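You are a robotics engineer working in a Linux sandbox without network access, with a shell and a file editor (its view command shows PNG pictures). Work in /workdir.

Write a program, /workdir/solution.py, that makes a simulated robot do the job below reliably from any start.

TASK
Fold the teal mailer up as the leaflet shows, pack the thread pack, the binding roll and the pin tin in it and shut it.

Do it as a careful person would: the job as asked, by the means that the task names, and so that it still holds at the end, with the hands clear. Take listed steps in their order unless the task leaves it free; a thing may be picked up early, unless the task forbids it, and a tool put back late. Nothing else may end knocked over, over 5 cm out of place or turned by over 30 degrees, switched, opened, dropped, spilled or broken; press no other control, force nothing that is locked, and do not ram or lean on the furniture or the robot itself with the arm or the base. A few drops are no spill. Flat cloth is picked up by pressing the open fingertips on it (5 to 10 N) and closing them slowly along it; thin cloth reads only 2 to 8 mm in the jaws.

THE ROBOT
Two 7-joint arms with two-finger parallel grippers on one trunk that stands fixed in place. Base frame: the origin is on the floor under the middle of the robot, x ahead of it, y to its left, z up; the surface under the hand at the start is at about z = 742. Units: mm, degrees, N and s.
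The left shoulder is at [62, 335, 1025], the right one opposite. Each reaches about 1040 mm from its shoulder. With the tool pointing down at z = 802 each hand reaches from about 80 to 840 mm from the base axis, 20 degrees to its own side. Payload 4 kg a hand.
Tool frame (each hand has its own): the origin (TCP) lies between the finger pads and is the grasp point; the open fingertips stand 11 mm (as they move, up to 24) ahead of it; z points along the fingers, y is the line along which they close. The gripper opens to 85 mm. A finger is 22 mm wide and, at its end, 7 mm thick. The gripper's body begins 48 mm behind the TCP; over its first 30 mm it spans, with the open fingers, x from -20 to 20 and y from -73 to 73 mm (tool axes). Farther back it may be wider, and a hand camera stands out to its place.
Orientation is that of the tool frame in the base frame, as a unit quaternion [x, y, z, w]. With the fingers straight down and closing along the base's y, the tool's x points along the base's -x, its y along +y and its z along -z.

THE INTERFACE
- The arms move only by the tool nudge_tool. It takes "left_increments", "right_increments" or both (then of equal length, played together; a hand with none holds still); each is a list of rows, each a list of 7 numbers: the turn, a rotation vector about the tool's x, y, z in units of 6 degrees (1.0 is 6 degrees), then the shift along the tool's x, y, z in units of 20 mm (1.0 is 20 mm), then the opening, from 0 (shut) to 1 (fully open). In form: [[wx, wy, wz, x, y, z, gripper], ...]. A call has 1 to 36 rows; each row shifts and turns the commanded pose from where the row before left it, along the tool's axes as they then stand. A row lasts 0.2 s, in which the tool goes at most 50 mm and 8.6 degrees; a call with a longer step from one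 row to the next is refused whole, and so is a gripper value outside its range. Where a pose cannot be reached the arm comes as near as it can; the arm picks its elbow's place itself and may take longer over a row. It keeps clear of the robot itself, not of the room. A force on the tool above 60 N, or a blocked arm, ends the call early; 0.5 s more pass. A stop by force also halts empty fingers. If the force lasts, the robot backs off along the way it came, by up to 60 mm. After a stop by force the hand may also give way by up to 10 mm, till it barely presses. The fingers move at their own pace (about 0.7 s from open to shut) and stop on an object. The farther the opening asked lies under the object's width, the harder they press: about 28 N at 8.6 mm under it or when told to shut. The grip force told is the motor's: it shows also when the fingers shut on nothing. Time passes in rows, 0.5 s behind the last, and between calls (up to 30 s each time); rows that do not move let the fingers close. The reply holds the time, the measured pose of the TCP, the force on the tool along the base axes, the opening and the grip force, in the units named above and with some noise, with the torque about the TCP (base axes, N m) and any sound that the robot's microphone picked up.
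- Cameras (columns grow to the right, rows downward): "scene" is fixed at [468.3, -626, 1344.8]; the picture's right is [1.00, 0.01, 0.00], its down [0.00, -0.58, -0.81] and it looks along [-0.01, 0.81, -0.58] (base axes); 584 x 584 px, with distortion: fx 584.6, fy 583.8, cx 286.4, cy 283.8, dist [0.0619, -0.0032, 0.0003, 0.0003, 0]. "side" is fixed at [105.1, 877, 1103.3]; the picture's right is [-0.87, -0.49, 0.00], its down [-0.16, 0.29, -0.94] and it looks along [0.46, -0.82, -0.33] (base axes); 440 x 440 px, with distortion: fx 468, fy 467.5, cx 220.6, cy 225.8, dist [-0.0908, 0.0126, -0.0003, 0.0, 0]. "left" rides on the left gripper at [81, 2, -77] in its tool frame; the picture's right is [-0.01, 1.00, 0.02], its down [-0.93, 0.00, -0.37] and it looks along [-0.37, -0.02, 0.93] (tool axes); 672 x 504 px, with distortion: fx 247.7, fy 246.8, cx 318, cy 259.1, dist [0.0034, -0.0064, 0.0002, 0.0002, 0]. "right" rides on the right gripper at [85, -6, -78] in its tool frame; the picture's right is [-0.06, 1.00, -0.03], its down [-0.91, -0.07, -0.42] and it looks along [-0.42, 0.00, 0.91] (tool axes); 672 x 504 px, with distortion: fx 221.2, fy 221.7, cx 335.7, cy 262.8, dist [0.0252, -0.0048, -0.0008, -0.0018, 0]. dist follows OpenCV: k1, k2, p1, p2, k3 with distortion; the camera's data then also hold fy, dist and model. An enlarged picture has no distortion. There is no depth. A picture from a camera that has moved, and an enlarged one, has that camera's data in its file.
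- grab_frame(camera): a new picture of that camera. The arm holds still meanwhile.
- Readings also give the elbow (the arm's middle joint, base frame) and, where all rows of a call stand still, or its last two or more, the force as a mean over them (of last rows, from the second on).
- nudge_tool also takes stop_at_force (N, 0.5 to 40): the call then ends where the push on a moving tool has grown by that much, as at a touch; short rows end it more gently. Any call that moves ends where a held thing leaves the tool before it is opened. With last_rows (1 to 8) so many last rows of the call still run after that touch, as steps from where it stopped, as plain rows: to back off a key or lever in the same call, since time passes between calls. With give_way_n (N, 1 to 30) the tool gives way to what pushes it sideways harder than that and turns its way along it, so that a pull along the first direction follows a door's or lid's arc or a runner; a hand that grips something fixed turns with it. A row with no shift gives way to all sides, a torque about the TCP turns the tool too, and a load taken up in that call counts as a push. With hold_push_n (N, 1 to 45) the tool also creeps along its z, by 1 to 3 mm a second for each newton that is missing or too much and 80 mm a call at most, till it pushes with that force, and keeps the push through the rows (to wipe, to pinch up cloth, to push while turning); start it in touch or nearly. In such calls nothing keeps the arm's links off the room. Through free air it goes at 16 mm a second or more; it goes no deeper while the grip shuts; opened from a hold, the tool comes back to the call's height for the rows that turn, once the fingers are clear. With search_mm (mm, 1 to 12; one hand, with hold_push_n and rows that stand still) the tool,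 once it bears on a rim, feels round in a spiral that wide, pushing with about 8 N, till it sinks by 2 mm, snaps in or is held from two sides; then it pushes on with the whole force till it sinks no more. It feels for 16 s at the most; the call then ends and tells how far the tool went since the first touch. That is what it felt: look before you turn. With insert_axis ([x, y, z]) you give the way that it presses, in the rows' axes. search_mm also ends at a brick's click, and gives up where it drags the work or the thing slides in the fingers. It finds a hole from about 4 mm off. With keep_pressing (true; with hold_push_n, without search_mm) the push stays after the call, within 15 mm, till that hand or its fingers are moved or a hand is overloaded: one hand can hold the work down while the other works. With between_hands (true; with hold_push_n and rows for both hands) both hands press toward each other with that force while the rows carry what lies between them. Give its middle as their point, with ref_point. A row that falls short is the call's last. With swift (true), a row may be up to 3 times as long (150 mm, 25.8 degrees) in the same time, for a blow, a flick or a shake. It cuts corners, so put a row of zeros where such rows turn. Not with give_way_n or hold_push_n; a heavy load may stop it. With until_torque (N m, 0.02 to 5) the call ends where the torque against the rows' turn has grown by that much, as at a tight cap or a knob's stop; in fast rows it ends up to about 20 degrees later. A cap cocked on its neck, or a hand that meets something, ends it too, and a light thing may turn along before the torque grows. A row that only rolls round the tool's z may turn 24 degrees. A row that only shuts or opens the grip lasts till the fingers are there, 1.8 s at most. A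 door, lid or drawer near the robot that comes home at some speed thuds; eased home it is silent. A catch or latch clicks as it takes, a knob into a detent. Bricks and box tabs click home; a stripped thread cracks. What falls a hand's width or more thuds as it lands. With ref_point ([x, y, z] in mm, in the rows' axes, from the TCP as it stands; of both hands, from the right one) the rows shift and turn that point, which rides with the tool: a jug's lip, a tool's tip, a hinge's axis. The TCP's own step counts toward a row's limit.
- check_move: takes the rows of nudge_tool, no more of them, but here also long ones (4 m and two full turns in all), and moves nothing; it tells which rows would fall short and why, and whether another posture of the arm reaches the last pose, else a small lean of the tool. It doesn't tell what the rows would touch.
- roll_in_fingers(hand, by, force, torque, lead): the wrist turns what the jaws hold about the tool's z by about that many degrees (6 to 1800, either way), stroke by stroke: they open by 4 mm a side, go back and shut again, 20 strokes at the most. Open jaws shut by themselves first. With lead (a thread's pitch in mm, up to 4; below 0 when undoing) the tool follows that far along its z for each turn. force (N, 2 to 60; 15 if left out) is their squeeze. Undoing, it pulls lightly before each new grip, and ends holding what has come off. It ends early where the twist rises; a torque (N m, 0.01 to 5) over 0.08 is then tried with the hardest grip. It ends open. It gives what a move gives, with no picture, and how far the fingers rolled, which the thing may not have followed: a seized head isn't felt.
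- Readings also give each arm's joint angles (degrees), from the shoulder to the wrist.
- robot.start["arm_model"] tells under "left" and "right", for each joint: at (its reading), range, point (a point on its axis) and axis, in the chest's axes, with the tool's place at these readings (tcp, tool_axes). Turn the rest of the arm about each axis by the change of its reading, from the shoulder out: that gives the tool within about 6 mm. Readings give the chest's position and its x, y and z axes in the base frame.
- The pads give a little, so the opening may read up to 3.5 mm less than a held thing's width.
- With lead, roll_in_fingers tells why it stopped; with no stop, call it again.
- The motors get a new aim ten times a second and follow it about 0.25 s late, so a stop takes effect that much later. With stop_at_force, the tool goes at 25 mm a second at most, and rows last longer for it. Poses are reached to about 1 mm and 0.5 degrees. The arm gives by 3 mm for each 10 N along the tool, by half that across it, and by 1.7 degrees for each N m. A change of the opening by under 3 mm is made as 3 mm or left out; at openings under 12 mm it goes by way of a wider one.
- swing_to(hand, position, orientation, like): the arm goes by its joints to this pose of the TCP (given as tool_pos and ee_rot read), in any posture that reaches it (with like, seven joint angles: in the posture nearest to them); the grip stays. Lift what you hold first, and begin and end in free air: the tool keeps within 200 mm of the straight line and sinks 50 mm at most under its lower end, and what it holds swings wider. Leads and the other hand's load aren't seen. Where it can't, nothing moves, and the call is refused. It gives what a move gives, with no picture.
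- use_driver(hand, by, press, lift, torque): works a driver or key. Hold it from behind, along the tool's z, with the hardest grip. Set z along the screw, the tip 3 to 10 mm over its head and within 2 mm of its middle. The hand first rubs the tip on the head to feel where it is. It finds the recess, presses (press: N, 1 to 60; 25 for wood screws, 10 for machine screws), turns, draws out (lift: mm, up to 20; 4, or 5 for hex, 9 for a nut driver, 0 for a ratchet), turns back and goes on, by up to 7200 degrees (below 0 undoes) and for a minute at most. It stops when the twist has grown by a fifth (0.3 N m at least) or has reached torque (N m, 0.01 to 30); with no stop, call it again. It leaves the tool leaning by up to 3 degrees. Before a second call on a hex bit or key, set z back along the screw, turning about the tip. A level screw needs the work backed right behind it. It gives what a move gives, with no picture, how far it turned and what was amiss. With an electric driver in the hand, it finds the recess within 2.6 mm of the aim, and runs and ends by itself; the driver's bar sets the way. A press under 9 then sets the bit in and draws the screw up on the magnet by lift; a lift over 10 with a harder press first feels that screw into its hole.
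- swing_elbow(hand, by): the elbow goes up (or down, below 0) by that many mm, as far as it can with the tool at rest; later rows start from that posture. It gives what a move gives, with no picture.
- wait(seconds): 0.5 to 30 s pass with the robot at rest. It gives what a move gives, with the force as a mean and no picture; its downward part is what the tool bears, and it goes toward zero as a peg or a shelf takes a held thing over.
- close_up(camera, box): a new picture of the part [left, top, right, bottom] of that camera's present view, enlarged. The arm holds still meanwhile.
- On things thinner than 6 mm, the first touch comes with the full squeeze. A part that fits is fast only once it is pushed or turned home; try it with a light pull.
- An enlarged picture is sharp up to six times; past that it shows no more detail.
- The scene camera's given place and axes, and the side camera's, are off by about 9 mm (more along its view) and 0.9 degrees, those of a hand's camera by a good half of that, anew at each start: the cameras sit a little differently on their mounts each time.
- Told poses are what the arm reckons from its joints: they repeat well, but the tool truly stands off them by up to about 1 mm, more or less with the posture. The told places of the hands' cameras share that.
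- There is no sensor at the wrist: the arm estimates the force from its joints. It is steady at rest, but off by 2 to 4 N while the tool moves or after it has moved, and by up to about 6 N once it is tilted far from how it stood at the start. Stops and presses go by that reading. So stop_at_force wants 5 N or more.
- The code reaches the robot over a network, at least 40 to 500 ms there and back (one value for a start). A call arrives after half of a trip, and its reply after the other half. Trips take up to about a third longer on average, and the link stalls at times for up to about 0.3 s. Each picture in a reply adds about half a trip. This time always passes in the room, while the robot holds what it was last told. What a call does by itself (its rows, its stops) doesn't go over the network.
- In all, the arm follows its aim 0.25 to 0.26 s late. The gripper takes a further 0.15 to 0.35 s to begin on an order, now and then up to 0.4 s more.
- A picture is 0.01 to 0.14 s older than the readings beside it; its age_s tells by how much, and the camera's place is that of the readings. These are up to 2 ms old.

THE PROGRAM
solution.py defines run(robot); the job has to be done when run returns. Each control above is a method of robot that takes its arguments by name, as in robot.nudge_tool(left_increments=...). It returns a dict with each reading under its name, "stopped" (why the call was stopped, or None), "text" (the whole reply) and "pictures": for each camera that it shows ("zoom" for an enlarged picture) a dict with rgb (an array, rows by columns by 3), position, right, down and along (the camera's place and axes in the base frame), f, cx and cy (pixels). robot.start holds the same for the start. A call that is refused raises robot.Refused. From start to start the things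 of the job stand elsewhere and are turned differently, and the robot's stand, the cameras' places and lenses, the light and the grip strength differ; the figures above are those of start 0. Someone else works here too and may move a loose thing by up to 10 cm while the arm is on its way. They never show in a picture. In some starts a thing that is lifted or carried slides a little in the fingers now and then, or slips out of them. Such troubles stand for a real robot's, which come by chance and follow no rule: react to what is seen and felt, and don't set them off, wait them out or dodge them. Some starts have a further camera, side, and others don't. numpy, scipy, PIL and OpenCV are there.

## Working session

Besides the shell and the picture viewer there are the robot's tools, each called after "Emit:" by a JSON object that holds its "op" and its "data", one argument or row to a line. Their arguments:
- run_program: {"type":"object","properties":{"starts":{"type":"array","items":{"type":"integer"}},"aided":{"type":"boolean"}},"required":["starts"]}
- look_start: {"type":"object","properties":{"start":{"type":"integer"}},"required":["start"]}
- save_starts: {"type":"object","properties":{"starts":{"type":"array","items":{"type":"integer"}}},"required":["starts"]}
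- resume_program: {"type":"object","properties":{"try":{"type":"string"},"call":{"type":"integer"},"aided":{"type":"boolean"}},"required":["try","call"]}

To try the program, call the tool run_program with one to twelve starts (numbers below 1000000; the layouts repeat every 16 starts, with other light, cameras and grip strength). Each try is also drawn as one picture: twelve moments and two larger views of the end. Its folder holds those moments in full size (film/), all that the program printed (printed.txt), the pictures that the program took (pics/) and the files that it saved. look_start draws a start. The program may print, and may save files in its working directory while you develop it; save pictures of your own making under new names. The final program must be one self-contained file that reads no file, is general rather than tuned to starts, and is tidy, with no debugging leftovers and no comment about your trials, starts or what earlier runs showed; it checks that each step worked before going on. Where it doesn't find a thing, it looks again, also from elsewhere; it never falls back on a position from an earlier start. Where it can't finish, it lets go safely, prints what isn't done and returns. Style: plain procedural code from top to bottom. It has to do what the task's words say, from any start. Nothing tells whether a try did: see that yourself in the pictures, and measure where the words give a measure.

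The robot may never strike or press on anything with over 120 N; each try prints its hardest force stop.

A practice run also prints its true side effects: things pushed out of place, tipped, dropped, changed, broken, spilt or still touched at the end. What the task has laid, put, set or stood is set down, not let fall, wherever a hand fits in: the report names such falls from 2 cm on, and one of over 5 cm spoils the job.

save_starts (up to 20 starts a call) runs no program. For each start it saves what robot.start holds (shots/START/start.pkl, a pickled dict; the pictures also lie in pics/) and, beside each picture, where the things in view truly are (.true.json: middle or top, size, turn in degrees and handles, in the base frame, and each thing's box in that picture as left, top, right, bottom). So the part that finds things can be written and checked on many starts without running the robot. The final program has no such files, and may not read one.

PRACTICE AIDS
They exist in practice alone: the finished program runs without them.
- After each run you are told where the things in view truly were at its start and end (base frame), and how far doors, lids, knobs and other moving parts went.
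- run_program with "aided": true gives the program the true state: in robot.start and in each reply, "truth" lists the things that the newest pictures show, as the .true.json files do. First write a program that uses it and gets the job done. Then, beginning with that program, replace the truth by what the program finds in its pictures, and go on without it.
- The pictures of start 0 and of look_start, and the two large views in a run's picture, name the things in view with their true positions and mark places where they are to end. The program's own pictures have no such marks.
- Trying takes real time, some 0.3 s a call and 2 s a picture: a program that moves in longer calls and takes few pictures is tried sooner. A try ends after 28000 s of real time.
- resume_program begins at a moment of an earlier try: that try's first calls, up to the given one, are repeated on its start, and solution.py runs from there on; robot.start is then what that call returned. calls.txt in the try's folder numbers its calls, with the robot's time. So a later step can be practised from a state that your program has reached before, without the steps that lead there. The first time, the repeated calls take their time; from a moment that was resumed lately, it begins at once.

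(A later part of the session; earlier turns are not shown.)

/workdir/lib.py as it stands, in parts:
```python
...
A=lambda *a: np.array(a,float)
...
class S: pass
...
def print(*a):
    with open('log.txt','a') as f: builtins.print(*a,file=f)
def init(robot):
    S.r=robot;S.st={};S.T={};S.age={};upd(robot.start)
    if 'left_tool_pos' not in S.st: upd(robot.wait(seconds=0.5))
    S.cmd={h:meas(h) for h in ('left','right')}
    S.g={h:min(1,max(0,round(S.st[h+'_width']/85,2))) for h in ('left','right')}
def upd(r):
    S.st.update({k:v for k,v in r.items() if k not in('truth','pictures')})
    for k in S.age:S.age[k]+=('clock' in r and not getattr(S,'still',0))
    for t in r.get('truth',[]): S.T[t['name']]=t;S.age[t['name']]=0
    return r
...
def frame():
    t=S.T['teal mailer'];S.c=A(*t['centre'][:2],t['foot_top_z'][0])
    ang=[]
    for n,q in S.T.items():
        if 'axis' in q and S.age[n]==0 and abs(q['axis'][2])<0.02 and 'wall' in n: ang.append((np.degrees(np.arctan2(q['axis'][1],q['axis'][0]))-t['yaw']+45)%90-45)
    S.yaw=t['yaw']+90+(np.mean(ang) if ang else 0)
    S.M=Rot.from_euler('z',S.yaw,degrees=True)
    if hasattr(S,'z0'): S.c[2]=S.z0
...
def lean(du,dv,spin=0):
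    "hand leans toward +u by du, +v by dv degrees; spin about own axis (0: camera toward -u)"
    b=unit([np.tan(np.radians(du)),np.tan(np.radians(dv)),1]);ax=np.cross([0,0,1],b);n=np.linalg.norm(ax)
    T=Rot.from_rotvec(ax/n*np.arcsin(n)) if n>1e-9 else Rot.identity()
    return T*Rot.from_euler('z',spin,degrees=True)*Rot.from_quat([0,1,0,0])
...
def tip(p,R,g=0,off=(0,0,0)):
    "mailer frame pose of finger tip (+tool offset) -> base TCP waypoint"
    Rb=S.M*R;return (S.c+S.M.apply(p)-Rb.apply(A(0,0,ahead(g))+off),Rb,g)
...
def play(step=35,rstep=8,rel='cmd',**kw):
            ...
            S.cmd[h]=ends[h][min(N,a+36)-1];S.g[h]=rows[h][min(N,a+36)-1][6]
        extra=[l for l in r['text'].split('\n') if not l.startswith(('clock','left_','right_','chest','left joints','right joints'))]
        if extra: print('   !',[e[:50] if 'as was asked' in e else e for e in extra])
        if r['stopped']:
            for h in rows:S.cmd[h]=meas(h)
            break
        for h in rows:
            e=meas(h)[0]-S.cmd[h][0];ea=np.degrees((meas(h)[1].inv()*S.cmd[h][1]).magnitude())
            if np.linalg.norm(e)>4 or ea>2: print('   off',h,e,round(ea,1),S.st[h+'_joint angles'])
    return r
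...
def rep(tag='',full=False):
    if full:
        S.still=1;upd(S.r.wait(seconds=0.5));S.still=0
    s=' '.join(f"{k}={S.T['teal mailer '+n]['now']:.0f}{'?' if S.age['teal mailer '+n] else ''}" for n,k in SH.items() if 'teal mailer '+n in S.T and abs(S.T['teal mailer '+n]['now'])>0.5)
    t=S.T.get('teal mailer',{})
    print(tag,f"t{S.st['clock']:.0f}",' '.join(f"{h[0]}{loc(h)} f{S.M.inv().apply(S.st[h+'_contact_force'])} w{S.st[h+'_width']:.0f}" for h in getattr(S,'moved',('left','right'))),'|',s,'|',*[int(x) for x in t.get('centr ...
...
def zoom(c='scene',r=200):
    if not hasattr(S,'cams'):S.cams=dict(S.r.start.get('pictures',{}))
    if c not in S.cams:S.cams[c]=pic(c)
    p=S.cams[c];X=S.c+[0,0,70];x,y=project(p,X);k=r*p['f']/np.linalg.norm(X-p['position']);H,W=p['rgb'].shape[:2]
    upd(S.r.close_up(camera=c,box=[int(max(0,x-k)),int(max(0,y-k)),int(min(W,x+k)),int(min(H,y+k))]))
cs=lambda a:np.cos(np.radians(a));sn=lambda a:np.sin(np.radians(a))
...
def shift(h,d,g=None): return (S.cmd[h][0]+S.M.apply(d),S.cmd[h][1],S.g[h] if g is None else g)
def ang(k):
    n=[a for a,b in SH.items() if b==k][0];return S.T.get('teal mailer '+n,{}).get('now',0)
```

```bash
cd /workdir; cat > e1.py <<'E'
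def run(robot):
    init(robot);upd(robot.wait(seconds=0.5));frame();print(S.c,S.yaw)
    RL=lean(25,0,180);play(left=[shift('left',[0,0,15]),tip(A(10,-25,12),RL,1),tip(A(10,-25,-2),RL,1)],step=5);rep()
    def attempt(du,push):
        RR=lean(du,0,-90);print('lean',du,push)
        off=-A(0,42.5,0)*np.sign(RR.apply([0,1,0])[0])
        P=lambda u,z: tip(A(u,-50,z),RR,1,off)
        play(right=[P(-124,8)],step=10)
        play(right=[P(-124,-3)],step=2);rep('Rtouch')
        for u in (-120,-118.5,-117,-118.5+push):
            play(right=[P(u,-2)],step=2);rep(u)
        for a in (6,12,20):
            play(right=[P(-59-(59.5-push)*cs(a),57*sn(a))],step=2);rep(a)
        rep('',1)
        return P
    for du,push in ((-4,3),(-4,5),(-4,7)):
        P=attempt(du,push)
        if ang('F')>10:break
    else:return
    zoom('side')
E
./mk e1.py
```

```text
(no output)
```

Emit:
{"op": "resume_program", "data": {
  "try": "005_start9",
  "call": 4,
  "aided": true
}}

```text
start 9: the program ran to its end; ended at 74 s after 32 calls; force stops 0; side effects: kit is still touched; picture: runs/008_start9/film.png
truly, at the start (base frame, mm): teal mailer middle [437.0, 127.0, 735.0], turned -90.0 degrees; thread pack middle [554.0, -288.0, 750.0], turned -147.0 degrees; teal mailer inside top [441.0, 127.0, 737.0], turned -90.0 degrees; binding roll middle [571.0, -364.0, 752.0], turned -133.0 degrees; pin tin middle [522.0, -218.0, 748.0], turned -62.0 degrees; teal mailer back wall middle [526.0, 128.0, 735.0], turned to -0.0 degrees (shut 90.0, open 0.0); teal mailer right back ear middle [524.0, 7.0, 735.0], turned to 0.0 degrees (shut 90.0, open 0.0); order tray middle [567.0, -289.0, 740.0], turned -164.0 degrees; teal mailer lid middle [612.0, 128.0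, 735.0], turned to -0.0 degrees (shut 90.0, open 0.0); teal mailer right lid wing middle [614.0, 19.0, 735.0], turned to 0.0 degrees (shut 90.0, open 0.0); teal mailer right outer wall middle [437.0, -1.0, 735.0], turned to -0.0 degrees (shut 90.0, open 0.0); teal mailer right wall top middle [437.0, -34.0, 735.0], turned to 0.0 degrees (shut 90.0, open 0.0); teal mailer tuck flap middle [696.0, 128.0, 735.0], turned to -0.0 degrees (shut 90.0, open 0.0); teal mailer left back ear middle [524.0, 249.0, 735.0], turned to 0.0 degrees (shut 90.0, open 0.0); teal mailer right inner wall middle [437.0, -66.0, 735.0], turned to 0.0 degrees (shut 90.0, open 0.0); teal mailer left lid wing middle [613.0, 237.0, 735.0], turned to 0.0 degrees (shut 90.0, open 0.0)
truly, at the end (base frame, mm): teal mailer middle [440.0, 126.0, 735.0], turned -89.0 degrees; thread pack middle [554.0, -288.0, 750.0], turned -147.0 degrees; teal mailer inside top [444.0, 126.0, 737.0], turned -89.0 degrees; binding roll middle [571.0, -364.0, 752.0], turned -133.0 degrees; pin tin middle [522.0, -218.0, 748.0], turned -62.0 degrees; teal mailer front wall middle [351.0, 125.0, 735.0], turned to 0.0 degrees (shut 90.0, open 0.0); teal mailer back wall middle [528.0, 127.0, 735.0], turned to 0.0 degrees (shut 90.0, open 0.0); teal mailer right front ear middle [354.0, 4.0, 735.0], turned to 0.0 degrees (shut 90.0, open 0.0); teal mailer right outer wall middle [441.0, -2.0, 735.0], turned to 0.0 degrees (shut 90.0, open 0.0); teal mailer right back ear middle [528.0, 6.0, 735.0], turned to 0.0 degrees (shut 90.0, open 0.0); teal mailer right wall top middle [442.0, -35.0, 735.0], turned to -0.0 degrees (shut 90.0, open 0.0); teal mailer left outer wall middle [438.0, 254.0, 735.0], turned to 0.0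 degrees (shut 90.0, open 0.0); teal mailer lid middle [615.0, 129.0, 735.0], turned to -0.0 degrees (shut 90.0, open 0.0); teal mailer right inner wall middle [442.0, -67.0, 735.0], turned to -0.0 degrees (shut 90.0, open 0.0); teal mailer left back ear middle [525.0, 248.0, 735.0], turned to 0.0 degrees (shut 90.0, open 0.0); teal mailer left front ear middle [351.0, 246.0, 735.0], turned to 0.0 degrees (shut 90.0, open 0.0)
truly, parts that move: teal mailer back wall turns from 90 (shut) to 0 (open) degrees: -0 at the start, -0 to -0 on the way, 0 at the end; teal mailer right back ear turns from 90 (shut) to 0 (open) degrees: 0 at the start, 0 to 0 on the way, 0 at the end; teal mailer lid turns from 90 (shut) to 0 (open) degrees: -0 at the start, -0 to -0 on the way, -0 at the end; teal mailer right lid wing turns from 90 (shut) to 0 (open) degrees: 0 at the start, 0 to 0 on the way, 0 at the end; teal mailer right outer wall turns from 90 (shut) to 0 (open) degrees: -0 at the start, -0 to -0 on the way, 0 at the end; teal mailer right wall top turns from 90 (shut) to 0 (open) degrees: 0 at the start, 0 to 0 on the way, -0 at the end; teal mailer tuck flap turns from 90 (shut) to 0 (open) degrees: -0 at the start, -0 to -0 on the way, -0 at the end; teal mailer left back ear turns from 90 (shut) to 0 (open) degrees: 0 at the start, 0 to 0 on the way, 0 at the end
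```

```bash
cd /workdir; ./last zoom 2 450
```

```text
/workdir/runs/008_start9
[437. 127. 734.] 0.0
   off left [ 0.4 -0.1  8.5] 0.5 [30.1, 56.6, 12.2, 80.1, -20.3, 69.0, -9.9]
 t28 l[ 10.4 -25.1   6.5] f[-4.4  1.9 19.5] w86 |  | 437 127 735 -90 0
lean -4 3
Rtouch t33 r[-81.3 -49.9   2.6] f[-0.9  2.5  5.4] w85 |  | 437 127 735 -90 0
-120 t34 r[-77.6 -50.    2.6] f[-2.7  2.   4. ] w85 |  | 437 127 735 -90 0
-118.5 t35 r[-75.6 -50.3   2.6] f[-1.5  2.2  4.6] w85 |  | 437 127 735 -90 0
-117 t36 r[-75.  -50.6   2.6] f[-1.6  1.3  4.4] w85 |  | 437 127 735 -90 0
-115.5 t38 r[-74.6 -50.5   2.5] f[-2.7  0.7  5.5] w85 |  | 437 127 735 -90 0
6 t39 r[-71.8 -50.9   9.9] f[-1.7  0.9  0.5] w85 | F=1 | 438 127 735 -90 0
12 t41 r[-71.5 -50.7  15.1] f[-1.3  2.2  1.7] w85 | F=1 | 438 127 735 -90 0
20 t42 r[-69.3 -50.5  23.2] f[-1.1  0.8  2.2] w85 | F=1 | 438 127 735 -90 0
 t44 r[-69.5 -50.5  23.3] f[-1.1  0.7  2.4] w85 | F=1 | 438 127 735 -90 0
lean -4 5
Rtouch t48 r[-81.6 -50.1   2.5] f[-0.6  1.5  6.7] w85 | F=1 | 438 127 735 -90 0
-120 t49 r[-77.1 -50.6   2.7] f[-1.9  1.9  2.9] w85 | F=1 | 438 127 735 -90 0
-118.5 t50 r[-75.7 -50.5   2.5] f[-2.5 -0.3  3.3] w85 | F=1 | 438 127 735 -90 0
-117 t51 r[-74.3 -50.1   2.6] f[-3.8 -0.4  4.2] w85 | F=1 | 438 127 735 -90 0
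-113.5 t53 r[-73.4 -50.4   2.4] f[-7.4  0.6  3.7] w86 | F=1 | 438 127 735 -90 0
6 t54 r[-72.3 -51.    8.1] f[-3.7  1.6 -2.1] w85 | F=5 | 439 127 735 -89 0
12 t56 r[-69.2 -50.4  15.6] f[ 0.2  0.5 -0.2] w85 | F=1 | 439 127 735 -89 0
20 t58 r[-66.9 -50.4  23.3] f[-1.6  1.9 -1.3] w85 | F=1 | 439 127 735 -89 0
 t59 r[-67.2 -50.6  23.1] f[-1.6  2.  -1.3] w85 | F=1 | 439 127 735 -89 0
lean -4 7
Rtouch t62 r[-81.2 -49.6   2.6] f[-0.4  0.9  6.1] w85 | F=1 | 439 127 735 -89 0
-120 t64 r[-77.1 -50.4   2.6] f[-2.   1.1  2.9] w85 | F=1 | 439 127 735 -89 0
-118.5 t65 r[-75.4 -50.6   2.5] f[-1.6  2.5  2.7] w85 | F=1 | 439 127 735 -89 0
-117 t66 r[-73.9 -50.7   2.5] f[-2.1  2.1  3.1] w85 | F=1 | 439 127 735 -89 0
-111.5 t68 r[-72.4 -50.4   2.3] f[-5.9  2.5  4.5] w86 | F=1 | 439 127 735 -89 0
6 t69 r[-71.  -51.2   8.4] f[-3.7  2.4 -1.9] w85 | F=6 | 440 126 735 -89 0
12 t71 r[-67.4 -51.1  15.2] f[-0.7  1.4  0.3] w85 |  | 440 126 735 -89 0
20 t72 r[-65.4 -49.9  23.5] f[-0.3  1.6  0.8] w85 |  | 440 126 735 -89 0
 t74 r[-65.6 -50.1  23. ] f[-0.2  1.5  0.8] w85 |  | 440 126 735 -89 0
```

```bash
cd /workdir; cat > e1.py <<'E'
def run(robot):
    init(robot);upd(robot.wait(seconds=0.5));frame();print(S.c,S.yaw)
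    RL=lean(25,0,180);play(left=[shift('left',[0,0,15]),tip(A(20,-45,12),RL,1),tip(A(20,-45,-4),RL,1)],step=5);rep()
    def attempt(du,push,st):
        RR=lean(du,0,-90);print('lean',du,push,st);frame()
        off=-A(0,42.5,0)*np.sign(RR.apply([0,1,0])[0])
        P=lambda u,z: tip(A(u,-45,z),RR,1,off)
        play(right=[P(-128,30),P(-128,8)],step=10)
        play(right=[P(-128,-2),P(-118.5+push,-1)],step=2);rep('Rtouch')
        play(right=[P(-59-(59.5-push)*cs(a),(59.5-push)*sn(a)) for a in range(st,41,st)],step=40);rep(40)
        play(right=[P(-128,20)],step=10);rep('',1)
        return P
    for du,push,st in ((-4,5,5),(-4,5,10),(-4,5,20),(-4,7,20),(-4,9,10)):
        P=attempt(du,push,st)
        if ang('F')>5:break
    else:return
    zoom('side')
E
./mk e1.py
```

```text
(no output)
```

Emit:
{"op": "resume_program", "data": {
  "try": "005_start9",
  "call": 4,
  "aided": true
}}

```text
start 9: the program ran to its end; ended at 83 s after 29 calls; force stops 0; side effects: kit is still touched; picture: runs/009_start9/film.png
truly, at the start (base frame, mm): teal mailer middle [437.0, 127.0, 735.0], turned -90.0 degrees; thread pack middle [554.0, -288.0, 750.0], turned -147.0 degrees; teal mailer inside top [441.0, 127.0, 737.0], turned -90.0 degrees; binding roll middle [571.0, -364.0, 752.0], turned -133.0 degrees; pin tin middle [522.0, -218.0, 748.0], turned -62.0 degrees; teal mailer back wall middle [526.0, 128.0, 735.0], turned to -0.0 degrees (shut 90.0, open 0.0); teal mailer right back ear middle [524.0, 7.0, 735.0], turned to 0.0 degrees (shut 90.0, open 0.0); order tray middle [567.0, -289.0, 740.0], turned -164.0 degrees; teal mailer lid middle [612.0, 128.0, 735.0], turned to -0.0 degrees (shut 90.0, open 0.0); teal mailer right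 lid wing middle [614.0, 19.0, 735.0], turned to 0.0 degrees (shut 90.0, open 0.0); teal mailer right outer wall middle [437.0, -1.0, 735.0], turned to -0.0 degrees (shut 90.0, open 0.0); teal mailer right wall top middle [437.0, -34.0, 735.0], turned to 0.0 degrees (shut 90.0, open 0.0); teal mailer tuck flap middle [696.0, 128.0, 735.0], turned to -0.0 degrees (shut 90.0, open 0.0); teal mailer left back ear middle [524.0, 249.0, 735.0], turned to 0.0 degrees (shut 90.0, open 0.0); teal mailer right inner wall middle [437.0, -66.0, 735.0], turned to 0.0 degrees (shut 90.0, open 0.0); teal mailer left lid wing middle [613.0, 237.0, 735.0], turned to 0.0 degrees (shut 90.0, open 0.0)
truly, at the end (base frame, mm): teal mailer middle [442.0, 127.0, 735.0], turned -90.0 degrees; thread pack middle [554.0, -288.0, 750.0], turned -147.0 degrees; teal mailer inside top [446.0, 127.0, 737.0], turned -90.0 degrees; binding roll middle [571.0, -364.0, 752.0], turned -133.0 degrees; pin tin middle [522.0, -218.0, 748.0], turned -62.0 degrees; teal mailer front wall middle [355.0, 127.0, 742.0], turned to 12.8 degrees (shut 90.0, open 0.0); teal mailer back wall middle [531.0, 127.0, 735.0], turned to 0.0 degrees (shut 90.0, open 0.0); teal mailer right front ear middle [356.0, 6.0, 741.0], turned to 0.0 degrees (shut 90.0, open 0.0); teal mailer right outer wall middle [442.0, -1.0, 735.0], turned to 0.0 degrees (shut 90.0, open 0.0); teal mailer right back ear middle [530.0, 6.0, 735.0], turned to 0.0 degrees (shut 90.0, open 0.0); teal mailer right wall top middle [443.0, -34.0, 735.0], turned to -0.0 degrees (shut 90.0, open 0.0); teal mailer right inner wall middle [443.0, -66.0, 735.0], turned to -0.0 degrees (shut 90.0, open 0.0); teal mailer lid middle [618.0, 127.0,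 735.0], turned to -0.0 degrees (shut 90.0, open 0.0); teal mailer right lid wing middle [619.0, 18.0, 735.0], turned to 0.0 degrees (shut 90.0, open 0.0); teal mailer left front ear middle [356.0, 248.0, 741.0], turned to 0.0 degrees (shut 90.0, open 0.0); teal mailer left outer wall middle [442.0, 255.0, 735.0], turned to 0.0 degrees (shut 90.0, open 0.0)
truly, parts that move: teal mailer back wall turns from 90 (shut) to 0 (open) degrees: -0 at the start, -0 to -0 on the way, 0 at the end; teal mailer right back ear turns from 90 (shut) to 0 (open) degrees: 0 at the start, 0 to 0 on the way, 0 at the end; teal mailer lid turns from 90 (shut) to 0 (open) degrees: -0 at the start, -0 to -0 on the way, -0 at the end; teal mailer right lid wing turns from 90 (shut) to 0 (open) degrees: 0 at the start, 0 to 0 on the way, 0 at the end; teal mailer right outer wall turns from 90 (shut) to 0 (open) degrees: -0 at the start, -0 to -0 on the way, 0 at the end; teal mailer right wall top turns from 90 (shut) to 0 (open) degrees: 0 at the start, 0 to 0 on the way, -0 at the end; teal mailer tuck flap turns from 90 (shut) to 0 (open) degrees: -0 at the start, -0 to -0 on the way, -0 at the end; teal mailer left back ear turns from 90 (shut) to 0 (open) degrees: 0 at the start, 0 to 0 on the way, 0 at the end
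```

```bash
cd /workdir; ./last zoom 2 450
```

```text
/workdir/runs/009_start9
[437. 127. 734.] 0.0
   off left [ 1.  -0.7 10. ] 0.7 [31.4, 58.5, 12.2, 75.1, -20.3, 71.8, -12.5]
 t29 l[ 21.  -45.6   6. ] f[-6.7  3.  23.1] w86 |  | 437 127 735 -90 0
lean -4 5 5
Rtouch t35 r[-74.  -45.9   2.3] f[-6.5 -0.5  1.7] w85 |  | 437 127 735 -90 0
40 t37 r[-57.8 -45.3  39. ] f[-0.4  0.5  0.1] w85 |  | 438 127 735 -90 0
 t40 r[-85.6 -44.8  23.7] f[0.3 1.6 1. ] w85 |  | 438 127 735 -90 0
lean -4 5 10
Rtouch t46 r[-74.2 -45.    2.3] f[-6.3 -0.3  2.2] w85 |  | 438 127 735 -90 0
40 t48 r[-57.5 -45.5  38.8] f[-2.4  2.5  0.2] w85 |  | 439 127 735 -90 0
 t51 r[-85.6 -45.4  23.8] f[1.9 1.9 1.7] w85 |  | 439 127 735 -90 0
lean -4 5 20
Rtouch t56 r[-75.2 -45.2   2.2] f[-6.5 -1.5  2.4] w85 |  | 439 127 735 -90 0
40 t58 r[-57.9 -45.5  39.3] f[-0.4  2.6  0.2] w85 |  | 440 127 735 -90 0
 t61 r[-85.6 -45.1  24. ] f[0.5 1.5 2.5] w85 |  | 440 127 735 -90 0
lean -4 7 20
   off right [-5.8 -0.1  0.1] 0.7 [31.6, 56.0, -40.1, 93.9, 50.6, 48.2, -3.9]
Rtouch t66 r[-75.  -45.1   2. ] f[-10.2   0.2   2.6] w85 |  | 440 127 735 -90 0
40 t68 r[-57.  -45.5  37.6] f[-0.2  0.  -0.1] w85 |  | 441 127 735 -90 0
 t71 r[-86.  -45.9  23.9] f[1.  1.7 1.5] w85 |  | 441 127 735 -90 0
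lean -4 9 10
   off right [-6.2 -0.1  0.4] 0.9 [31.7, 56.2, -40.0, 93.3, 50.3, 48.5, -3.8]
Rtouch t77 r[-73.5 -45.2   2.3] f[-11.3   0.2   2.4] w86 |  | 442 127 735 -90 0
   off right [-6.6  0.1  0.3] 0.9 [29.8, 53.8, -42.3, 91.0, 47.2, 52.8, 0.3]
40 t78 r[-62.1 -45.   35.7] f[-10.2   1.4   1.4] w86 | F=35 | 442 127 735 -90 0
 t81 r[-85.3 -45.7  24. ] f[0.9 2.  4.3] w85 | F=13 | 442 127 735 -90 0
```

```bash
cd /workdir; tail -3 runs/009_start9/calls.txt
cat > e1.py <<'E'
def run(robot):
    init(robot);upd(robot.wait(seconds=0.5));frame();print(S.c,S.yaw)
    RR=lean(-30,0,-90)
    off=A(0,6.5,0)*np.sign(RR.apply([0,1,0])[0])
    P=lambda u,z: tip(A(u,-45,z),RR,0,off)
    W=lambda a,r=45: P(-59-r*cs(a)-1.5*sn(a),1.5+r*sn(a)-1.5*cs(a))
    play(right=[shift('right',[0,0,40]),P(-135,50),P(-135,5),P(-112,6)],step=10)
    for a,t in ((30,0),(45,0),(60,0),(60,20),(90,0),(90,0),(90,20),(105,0),(120,0),(135,0)):
        play(right=[W(b) for b in range(15,a+1,15)],step=10)
        if t:upd(robot.wait(seconds=t))
        rep((a,t),1);play(right=[W(b) for b in range(a,14,-15)],step=10);rep('   back',1)
    upd(robot.wait(seconds=30));rep()
    upd(robot.wait(seconds=30));rep()
    zoom('side')
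E
./mk e1.py
```

```text
31 81.4 s wait
32 81.8 s grab_frame
33 82.5 s close_up
```

Emit:
{"op": "resume_program", "data": {
  "try": "009_start9",
  "call": 31,
  "aided": true
}}

```text
start 9: the program ran to its end; ended at 280 s after 48 calls; force stops 0; side effects: kit is still touched; picture: runs/010_start9/film.png
truly, at the start (base frame, mm): teal mailer middle [437.0, 127.0, 735.0], turned -90.0 degrees; thread pack middle [554.0, -288.0, 750.0], turned -147.0 degrees; teal mailer inside top [441.0, 127.0, 737.0], turned -90.0 degrees; binding roll middle [571.0, -364.0, 752.0], turned -133.0 degrees; pin tin middle [522.0, -218.0, 748.0], turned -62.0 degrees; teal mailer back wall middle [526.0, 128.0, 735.0], turned to -0.0 degrees (shut 90.0, open 0.0); teal mailer right back ear middle [524.0, 7.0, 735.0], turned to 0.0 degrees (shut 90.0, open 0.0); order tray middle [567.0, -289.0, 740.0], turned -164.0 degrees; teal mailer lid middle [612.0, 128.0, 735.0], turned to -0.0 degrees (shut 90.0, open 0.0); teal mailer right lid wing middle [614.0, 19.0, 735.0], turned to 0.0 degrees (shut 90.0, open 0.0); teal mailer right outer wall middle [437.0, -1.0, 735.0], turned to -0.0 degrees (shut 90.0, open 0.0); teal mailer right wall top middle [437.0, -34.0, 735.0], turned to 0.0 degrees (shut 90.0, open 0.0); teal mailer tuck flap middle [696.0, 128.0, 735.0], turned to -0.0 degrees (shut 90.0, open 0.0); teal mailer left back ear middle [524.0, 249.0, 735.0], turned to 0.0 degrees (shut 90.0, open 0.0); teal mailer right inner wall middle [437.0, -66.0, 735.0], turned to 0.0 degrees (shut 90.0, open 0.0); teal mailer left lid wing middle [613.0, 237.0, 735.0], turned to 0.0 degrees (shut 90.0, open 0.0)
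truly, at the end (base frame, mm): teal mailer middle [445.0, 128.0, 735.0], turned -91.0 degrees; thread pack middle [554.0, -288.0, 750.0], turned -147.0 degrees; teal mailer inside top [449.0, 128.0, 737.0], turned -91.0 degrees; binding roll middle [571.0, -364.0, 752.0], turned -133.0 degrees; pin tin middle [522.0, -218.0, 748.0], turned -62.0 degrees; teal mailer front wall middle [376.0, 129.0, 763.0], turned to 70.9 degrees (shut 90.0, open 0.0); teal mailer back wall middle [533.0, 126.0, 735.0], turned to 0.0 degrees (shut 90.0, open 0.0); teal mailer right outer wall middle [443.0, 0.0, 735.0], turned to 0.0 degrees (shut 90.0, open 0.0); teal mailer right front ear middle [375.0, 8.0, 762.0], turned to 0.0 degrees (shut 90.0, open 0.0); teal mailer right back ear middle [530.0, 5.0, 735.0], turned to 0.0 degrees (shut 90.0, open 0.0); teal mailer right wall top middle [442.0, -33.0, 735.0], turned to -0.0 degrees (shut 90.0, open 0.0); teal mailer right inner wall middle [442.0, -65.0, 735.0], turned to -0.0 degrees (shut 90.0, open 0.0); teal mailer lid middle [620.0, 125.0, 735.0], turned to -0.0 degrees (shut 90.0, open 0.0); teal mailer right lid wing middle [620.0, 16.0, 735.0], turned to 0.0 degrees (shut 90.0, open 0.0); teal mailer left outer wall middle [447.0, 256.0, 735.0], turned to 0.0 degrees (shut 90.0, open 0.0); teal mailer left front ear middle [379.0, 250.0, 762.0], turned to 0.0 degrees (shut 90.0, open 0.0)
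truly, parts that move: teal mailer back wall turns from 90 (shut) to 0 (open) degrees: -0 at the start, -0 to -0 on the way, 0 at the end; teal mailer right back ear turns from 90 (shut) to 0 (open) degrees: 0 at the start, 0 to 0 on the way, 0 at the end; teal mailer lid turns from 90 (shut) to 0 (open) degrees: -0 at the start, -0 to -0 on the way, -0 at the end; teal mailer right lid wing turns from 90 (shut) to 0 (open) degrees: 0 at the start, 0 to 0 on the way, 0 at the end; teal mailer right outer wall turns from 90 (shut) to 0 (open) degrees: -0 at the start, -0 to -0 on the way, 0 at the end; teal mailer right wall top turns from 90 (shut) to 0 (open) degrees: 0 at the start, 0 to 0 on the way, -0 at the end; teal mailer tuck flap turns from 90 (shut) to 0 (open) degrees: -0 at the start, -0 to -0 on the way, -0 at the end; teal mailer left back ear turns from 90 (shut) to 0 (open) degrees: 0 at the start, 0 to 0 on the way, 0 at the end
```

```bash
cd /workdir; ./last zoom 2 450
```

```text
/workdir/runs/010_start9
[442. 127. 734.] 0.0
   off right [-4.5  0.1 -0.6] 0.3 [62.0, 48.9, -21.9, 111.1, 77.7, 46.4, -54.1]
   off right [-8.5  1.7  0.6] 0.8 [60.0, 46.8, -22.9, 110.3, 75.2, 46.8, -49.4]
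(30, 0) t91 r[-113.1  -43.2   20. ] f[-15.4   0.8   5.4] w0 | F=31 | 445 128 735 -91 0
   off right [-9.1  2.   1.1] 0.7 [61.1, 48.0, -22.2, 110.7, 76.7, 46.3, -52.0]
   back t94 r[-117.8  -42.8    9.3] f[-14.9  -0.7   6.6] w0 | F=19 | 446 128 735 -91 0
   off right [-7.7  2.   1.2] 0.6 [59.0, 45.6, -23.2, 109.9, 74.1, 47.0, -47.1]
(45, 0) t97 r[-105.1  -42.8   30.5] f[-13.8  -1.    6.9] w0 | F=43 | 446 128 735 -91 0
   off right [-8.6  2.1  1.5] 0.7 [61.2, 47.9, -22.0, 110.8, 76.8, 46.1, -52.1]
   back t100 r[-117.2  -42.7    9.8] f[-15.4   0.1   8.8] w0 | F=20 | 446 128 735 -91 0
   off right [-5.9  2.   2.8] 0.5 [57.8, 44.6, -23.2, 109.3, 73.2, 47.0, -44.6]
(60, 0) t104 r[-93.9 -42.8  39.5] f[-13.1   1.5   7.5] w0 | F=57 | 446 128 735 -91 0
   off right [-8.5  2.2  1.8] 0.5 [60.7, 48.1, -22.9, 110.7, 77.1, 46.8, -52.2]
   back t108 r[-117.1  -42.6   10.2] f[-12.5   0.5   9.2] w0 | F=20 | 446 128 735 -91 0
   off right [-5.3  2.   3.2] 0.5 [57.2, 44.8, -24.0, 109.2, 73.6, 47.6, -44.8]
(60, 20) t132 r[-93.1 -42.8  40. ] f[-11.3   2.1   7.6] w0 | F=58 | 446 128 735 -91 0
   off right [-8.4  2.3  2.1] 0.5 [60.9, 48.0, -22.7, 110.7, 77.0, 46.7, -52.2]
   back t136 r[-117.   -42.6   10.5] f[-12.7  -0.7  10.5] w0 | F=20 | 446 128 735 -91 0
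   off right [-1.7  1.7  6.2] 0.8 [54.7, 44.1, -23.4, 107.8, 73.2, 47.0, -41.0]
(90, 0) t141 r[-67.5 -43.1  49.5] f[-8.3  0.5 12.6] w0 | F=85 | 446 128 735 -91 0
   off right [-8.   2.4  2.7] 0.5 [61.1, 47.8, -22.2, 110.7, 76.7, 46.4, -52.0]
   back t145 r[-116.8  -42.4   10.6] f[-15.    1.1   9.1] w0 | F=21 | 446 128 735 -91 0
   off right [-1.3  1.7  6.1] 0.7 [55.0, 44.0, -23.0, 107.7, 72.9, 46.8, -40.8]
(90, 0) t150 r[-67.2 -43.1  49.4] f[-7.3  0.9 12.6] w0 | F=85 | 446 128 735 -91 0
   off right [-7.9  2.4  3. ] 0.6 [61.5, 47.7, -21.7, 110.8, 76.7, 46.1, -52.0]
   back t154 r[-116.6  -42.4   11.2] f[-14.1  -0.2  11.1] w0 | F=21 | 446 128 735 -91 0
   off right [-1.7  1.6  6.2] 0.8 [54.5, 44.2, -23.8, 107.7, 73.4, 47.2, -41.1]
(90, 20) t180 r[-67.4 -43.1  49.5] f[-7.1  3.2 13.2] w0 | F=85 | 446 128 735 -91 0
   off right [-7.9  2.6  2.8] 0.6 [60.9, 47.9, -22.6, 110.7, 77.1, 46.6, -52.3]
   back t184 r[-116.5  -42.2   11. ] f[-12.4  -0.6  10.7] w0 | F=21 | 446 128 735 -91 0
   off right [0.5 2.  7.2] 0.8 [53.5, 44.4, -23.0, 106.8, 73.4, 46.5, -39.5]
(105, 0) t189 r[-53.5 -42.8  49.5] f[-3.4  0.7 14.3] w0 | F=99 | 446 128 735 -91 0
   back t194 r[-108.3  -44.2    8.5] f[-0.1  0.9  3.7] w0 | F=53 | 446 128 735 -91 0
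(120, 0) t199 r[-43.3 -44.7  39.7] f[-4.6 -0.1  6.7] w0 | F=113 | 446 128 735 -91 0
   back t205 r[-108.5  -44.1    8.6] f[-2.1  0.6  3.7] w0 | F=62 | 445 128 735 -91 0
(135, 0) t210 r[-33.5 -44.3  33.4] f[-3.1 -0.3  5.1] w0 | F=129 | 445 128 735 -91 0
   back t216 r[-108.5  -44.3    8.6] f[0.5 1.7 5. ] w0 | F=71 | 445 128 735 -91 0
 t247 r[-108.6  -44.3    8.5] f[0.6 1.5 5.1] w0 | F=71 | 445 128 735 -91 0
 t278 r[-108.6  -44.3    8.5] f[0.6 1.4 4.8] w0 | F=71 | 445 128 735 -91 0
```

```bash
cd /workdir
cat > e1.py <<'E'
def run(robot):
    t0=time.time()
    init(robot);upd(robot.wait(seconds=0.5));frame();print(S.c,S.yaw)
    RL=lean(25,0,180);play(left=[shift('left',[0,0,15]),tip(A(20,-45,12),RL,1),tip(A(20,-45,-10),RL,1)],step=5);rep()
    def attempt(kind,du,push,st):
        frame()
        if kind=='pad':
            RR=lean(du,0,-90);off=-A(0,42.5,0)*np.sign(RR.apply([0,1,0])[0]);g=1
        else:
            RR=lean(du,0,180);off=A(11,0,0);g=0 if kind=='shut' else 0.5
        P=lambda u,z: tip(A(u,-45,z),RR,g,off)
        play(right=[P(-126,15)],step=20)
        play(right=[P(-125,3),P(-124,-2),P(-119,-1.5),P(-118.5+push/2,-1.5),P(-118.5+push,-1.5)],step=20);rep((kind,du,push,st))
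        play(right=[P(-59-(59.5-push)*cs(a),(59.5-push)*sn(a)) for a in range(st,17,st)],step=40);rep('    up')
        if ang('F')<5 and S.age['teal mailer front wall']:rep('    ',1)
        play(right=[P(-126,15)],step=20)
    for a in (('pad',-4,9,4),('pad',-4,9,8),('pad',-4,6,4),('pad',-4,12,4),('shut',0,6,4),('shut',0,9,4),('shut',5,9,4),('shut',15,9,4),('open',0,9,4)):
        attempt(*a)
    play(left=[shift('left',[0,100,150])]);frame()
    for du,dv in ((0,0),(-20,0),(-45,0),(0,-10),(0,-20),(0,-35),(0,-45)):
        RR=lean(du,dv,180)
        play(right=[tip(A(0,-45,25),RR,0)],step=20)
        play(right=[tip(A(0,-45,11*sn(-du)+6*sn(-dv)-1),RR,0)],step=6);rep((du,dv))
    print(time.time()-t0)
E
sed -i "s/if np.linalg.norm(e)>4 or ea>2/if np.linalg.norm(e)>4+np.linalg.norm(S.st[h+'_contact_force'])*0.6 or ea>2/" lib.py
./mk e1.py
```

```text
(no output)
```

Emit:
{"op": "resume_program", "data": {
  "try": "005_start9",
  "call": 4,
  "aided": true
}}

```text
start 9: the program ran to its end; ended at 117 s after 53 calls; force stops 0; side effects: kit is still touched; picture: runs/011_start9/film.png
truly, at the start (base frame, mm): teal mailer middle [437.0, 127.0, 735.0], turned -90.0 degrees; thread pack middle [554.0, -288.0, 750.0], turned -147.0 degrees; teal mailer inside top [441.0, 127.0, 737.0], turned -90.0 degrees; binding roll middle [571.0, -364.0, 752.0], turned -133.0 degrees; pin tin middle [522.0, -218.0, 748.0], turned -62.0 degrees; teal mailer back wall middle [526.0, 128.0, 735.0], turned to -0.0 degrees (shut 90.0, open 0.0); teal mailer right back ear middle [524.0, 7.0, 735.0], turned to 0.0 degrees (shut 90.0, open 0.0); order tray middle [567.0, -289.0, 740.0], turned -164.0 degrees; teal mailer lid middle [612.0, 128.0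, 735.0], turned to -0.0 degrees (shut 90.0, open 0.0); teal mailer right lid wing middle [614.0, 19.0, 735.0], turned to 0.0 degrees (shut 90.0, open 0.0); teal mailer right outer wall middle [437.0, -1.0, 735.0], turned to -0.0 degrees (shut 90.0, open 0.0); teal mailer right wall top middle [437.0, -34.0, 735.0], turned to 0.0 degrees (shut 90.0, open 0.0); teal mailer tuck flap middle [696.0, 128.0, 735.0], turned to -0.0 degrees (shut 90.0, open 0.0); teal mailer left back ear middle [524.0, 249.0, 735.0], turned to 0.0 degrees (shut 90.0, open 0.0); teal mailer right inner wall middle [437.0, -66.0, 735.0], turned to 0.0 degrees (shut 90.0, open 0.0); teal mailer left lid wing middle [613.0, 237.0, 735.0], turned to 0.0 degrees (shut 90.0, open 0.0)
truly, at the end (base frame, mm): teal mailer middle [439.0, 209.0, 735.0], turned -77.0 degrees; thread pack middle [554.0, -288.0, 750.0], turned -147.0 degrees; teal mailer inside top [443.0, 210.0, 737.0], turned -77.0 degrees; binding roll middle [571.0, -364.0, 752.0], turned -133.0 degrees; pin tin middle [522.0, -218.0, 748.0], turned -62.0 degrees; teal mailer right outer wall middle [467.0, 84.0, 735.0], turned to 0.0 degrees (shut 90.0, open 0.0); teal mailer right front ear middle [381.0, 72.0, 736.0], turned to 0.8 degrees (shut 90.0, open 0.0); teal mailer front wall middle [353.0, 190.0, 735.0], turned to 0.6 degrees (shut 90.0, open 0.0); teal mailer right wall top middle [474.0, 52.0, 735.0], turned to 1.0 degrees (shut 90.0, open 0.0); teal mailer right inner wall middle [481.0, 20.0, 736.0], turned to 1.1 degrees (shut 90.0, open 0.0); teal mailer right back ear middle [551.0, 109.0, 735.0], turned to 0.2 degrees (shut 90.0, open 0.0); teal mailer back wall middle [526.0, 228.0, 735.0], turned to -0.0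 degrees (shut 90.0, open 0.0); teal mailer left front ear middle [328.0, 308.0, 736.0], turned to 1.1 degrees (shut 90.0, open 0.0); teal mailer left outer wall middle [412.0, 334.0, 735.0], turned to 0.1 degrees (shut 90.0, open 0.0); teal mailer right lid wing middle [635.0, 141.0, 735.0], turned to 0.7 degrees (shut 90.0, open 0.0); teal mailer lid middle [611.0, 247.0, 735.0], turned to -0.0 degrees (shut 90.0, open 0.0)
truly, parts that move: teal mailer back wall turns from 90 (shut) to 0 (open) degrees: -0 at the start, -0.3 to 1.3 on the way, -0 at the end; teal mailer right back ear turns from 90 (shut) to 0 (open) degrees: 0 at the start, 0 to 0.2 on the way, 0.2 at the end; teal mailer lid turns from 90 (shut) to 0 (open) degrees: -0 at the start, -0 to 1.7 on the way, -0 at the end; teal mailer right lid wing turns from 90 (shut) to 0 (open) degrees: 0 at the start, 0 to 0.7 on the way, 0.7 at the end; teal mailer right outer wall turns from 90 (shut) to 0 (open) degrees: -0 at the start, -0 to 0.1 on the way, 0 at the end; teal mailer right wall top turns from 90 (shut) to 0 (open) degrees: 0 at the start, 0 to 1.1 on the way, 1 at the end; teal mailer tuck flap turns from 90 (shut) to 0 (open) degrees: -0 at the start, -0 to -0 on the way, -0 at the end; teal mailer left back ear turns from 90 (shut) to 0 (open) degrees: 0 at the start, 0 to 1 on the way, 0.9 at the end
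```

```bash
cd /workdir; ./last zoom 2 450
```

```text
/workdir/runs/011_start9
[437. 127. 734.] 0.0
 t29 l[ 21.1 -45.6   5.8] f[-9.8  5.2 35.6] w86 |  | 437 127 735 -90 0
('pad', -4, 9, 4) t32 r[-73.1 -45.1   2.2] f[-10.2   0.7   3.7] w86 |  | 438 127 735 -90 0
    up t34 r[-70.4 -45.7  15.1] f[-7.3  0.6 -2.5] w85 | F=12 | 439 127 735 -90 0
('pad', -4, 9, 8) t38 r[-74.1 -45.1   2. ] f[-9.9 -0.5  3.1] w86 |  | 440 127 735 -90 0
    up t39 r[-72.2 -45.2  15.1] f[-10.5   0.2  -2.4] w86 | F=13 | 440 127 735 -90 0
('pad', -4, 6, 4) t44 r[-74.8 -45.3   2.2] f[-6.3  0.8  2.7] w86 |  | 440 127 735 -90 0
    up t45 r[-72.9 -45.5  15.7] f[-9.5  2.3 -4.7] w85 | F=13 | 440 127 735 -90 0
('pad', -4, 12, 4) t49 r[-73.4 -44.6   1.9] f[-13.5   0.2   3.4] w86 |  | 441 127 735 -90 0
    up t51 r[-71.1 -44.7  14.4] f[-13.3   0.3  -1.4] w86 | F=12 | 442 127 735 -90 0
('shut', 0, 6, 4) t58 r[-128.3  -45.1   -0.6] f[-9.2  1.5  2.8] w0 |  | 442 127 735 -90 0
    up t59 r[-121.5  -45.2   15.4] f[-0.4  0.9  0.9] w0 |  | 442 127 735 -90 0
('shut', 0, 9, 4) t63 r[-128.3  -45.1   -0.4] f[-13.2  -1.9   4.6] w0 |  | 442 127 735 -90 0
    up t65 r[-126.7  -45.1   11.8] f[-8.7  2.5 -2.9] w0 | F=12 | 442 127 735 -90 0
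('shut', 5, 9, 4) t69 r[-128.2  -45.9    0.5] f[-10.7  -0.7   4.2] w0 |  | 442 127 735 -90 0
    up t72 r[-117.4  -45.7   15.8] f[0.1 1.4 0. ] w0 |  | 442 127 735 -90 0
('shut', 15, 9, 4) t77 r[-128.5  -45.1    2.5] f[-11.4  -0.3   5.9] w0 |  | 442 127 735 -90 0
    up t79 r[-117.9  -45.3   17.1] f[ 0.1 -0.4  0.2] w0 |  | 442 127 735 -90 0
('open', 0, 9, 4) t84 r[-128.1  -45.2    0.3] f[-12.3   1.6   6.2] w42 |  | 442 127 735 -90 0
    up t85 r[-126.9  -45.2   11.4] f[-10.4   1.9  -2.2] w42 | F=11 | 442 127 735 -90 0
   ! ['right hand out of reach, approached as far as the arm can: row 8 (row 8: the arm would meet the other arm; short by 16.0 mm and 1.0 degrees)']
   off right [-40.4 -20.7 -10.9] 3.3 [44.5, 54.3, -19.2, 76.5, 21.0, 50.9, -59.7]
   off right [-36.6 -17.8   3.1] 5.1 [52.9, 53.2, -4.1, 78.5, 7.8, 45.2, -51.6]
(0, 0) t95 r[-37.8 -54.4   2.2] f[-20.6  -4.   13. ] w0 | F=1 lfe=1 rfe=1 lbe=1 rt=1 ri=1 rw=1? | 433 210 735 -78 0
   off right [-27.5 -25.6 -19.7] 5.7 [63.0, 49.7, 5.5, 88.9, 14.4, 32.9, -62.2]
   off right [-26.9 -24.3   1.5] 5.4 [62.9, 49.8, 5.4, 89.0, 14.7, 32.3, -62.5]
(-20, 0) t98 r[-33.2 -63.4   3.7] f[-1.  -8.5 10.4] w0 | F=1 lfe=1 rfe=1 lbe=1 rt=1 ri=1 rw=1? | 438 205 735 -77 0
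   off right [-28.2 -16.6  -2.3] 2.3 [93.6, 55.4, 29.4, 105.4, 73.1, 18.7, -139.2]
   off right [-28.3 -16.8   2.3] 2.5 [93.7, 57.4, 29.3, 105.2, 76.7, 18.4, -144.2]
(-45, 0) t103 r[-31.2 -56.3   9.1] f[-5.3  0.2 11.2] w0 | F=1 lfe=1 rfe=1 lbe=1? rt=1 ri=1 rw=1? | 440 209 735 -77 0
   off right [-45.  -12.1   1.4] 4.5 [30.6, 55.1, -40.1, 85.6, 41.9, 44.1, -73.0]
   off right [-39.1 -10.4  11.2] 6.5 [31.9, 55.4, -37.1, 87.3, 44.0, 39.6, -75.4]
(0, -10) t108 r[-37.8 -47.   11.4] f[-23.1   3.   18.7] w0 | F=1 lfe=1 rfe=1 lbe=1? rt=1 ri=1 rw=1 | 439 208 735 -77 0
   off right [-45.3  -9.6   4.7] 4.8 [23.6, 54.3, -42.4, 93.1, 41.8, 31.4, -69.2]
   off right [-38.6  -8.5  14. ] 6.1 [25.0, 54.7, -39.1, 94.1, 43.3, 27.3, -70.9]
(0, -20) t111 r[-37.  -45.4  15.1] f[-20.5   6.3  19.6] w0 | F=1 lfe=1 rfe=1 lbe=1? rt=1 ri=1 rw=1 | 439 208 735 -77 0
   off right [-28.9 -16.7  -1.7] 2.8 [8.0, 62.0, -50.3, 99.0, 40.3, 18.0, -58.0]
   off right [-28.6 -17.3   1. ] 2.3 [7.3, 65.6, -51.1, 98.1, 43.3, 18.1, -58.9]
(0, -35) t114 r[-31.  -55.9   3.5] f[-2.2  0.5  6.6] w0 | F=1 lfe=1 rfe=1 lbe=1? rt=1 ri=1 rw=1 | 439 208 735 -77 0
   off right [-29.2 -17.7  -2.2] 2.2 [-1.3, 71.3, -57.8, 101.4, 44.1, 13.5, -52.8]
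   off right [-28.1 -18.1   1.6] 2.2 [-0.8, 73.1, -56.1, 101.1, 44.7, 11.6, -51.8]
(0, -45) t117 r[-30.6 -56.8   4.9] f[-1.1 -1.6  6.9] w0 | F=1 lfe=1 rfe=1 lbe=1? rt=1 ri=1 rw=1 | 439 209 735 -77 0
161.08435153961182
```

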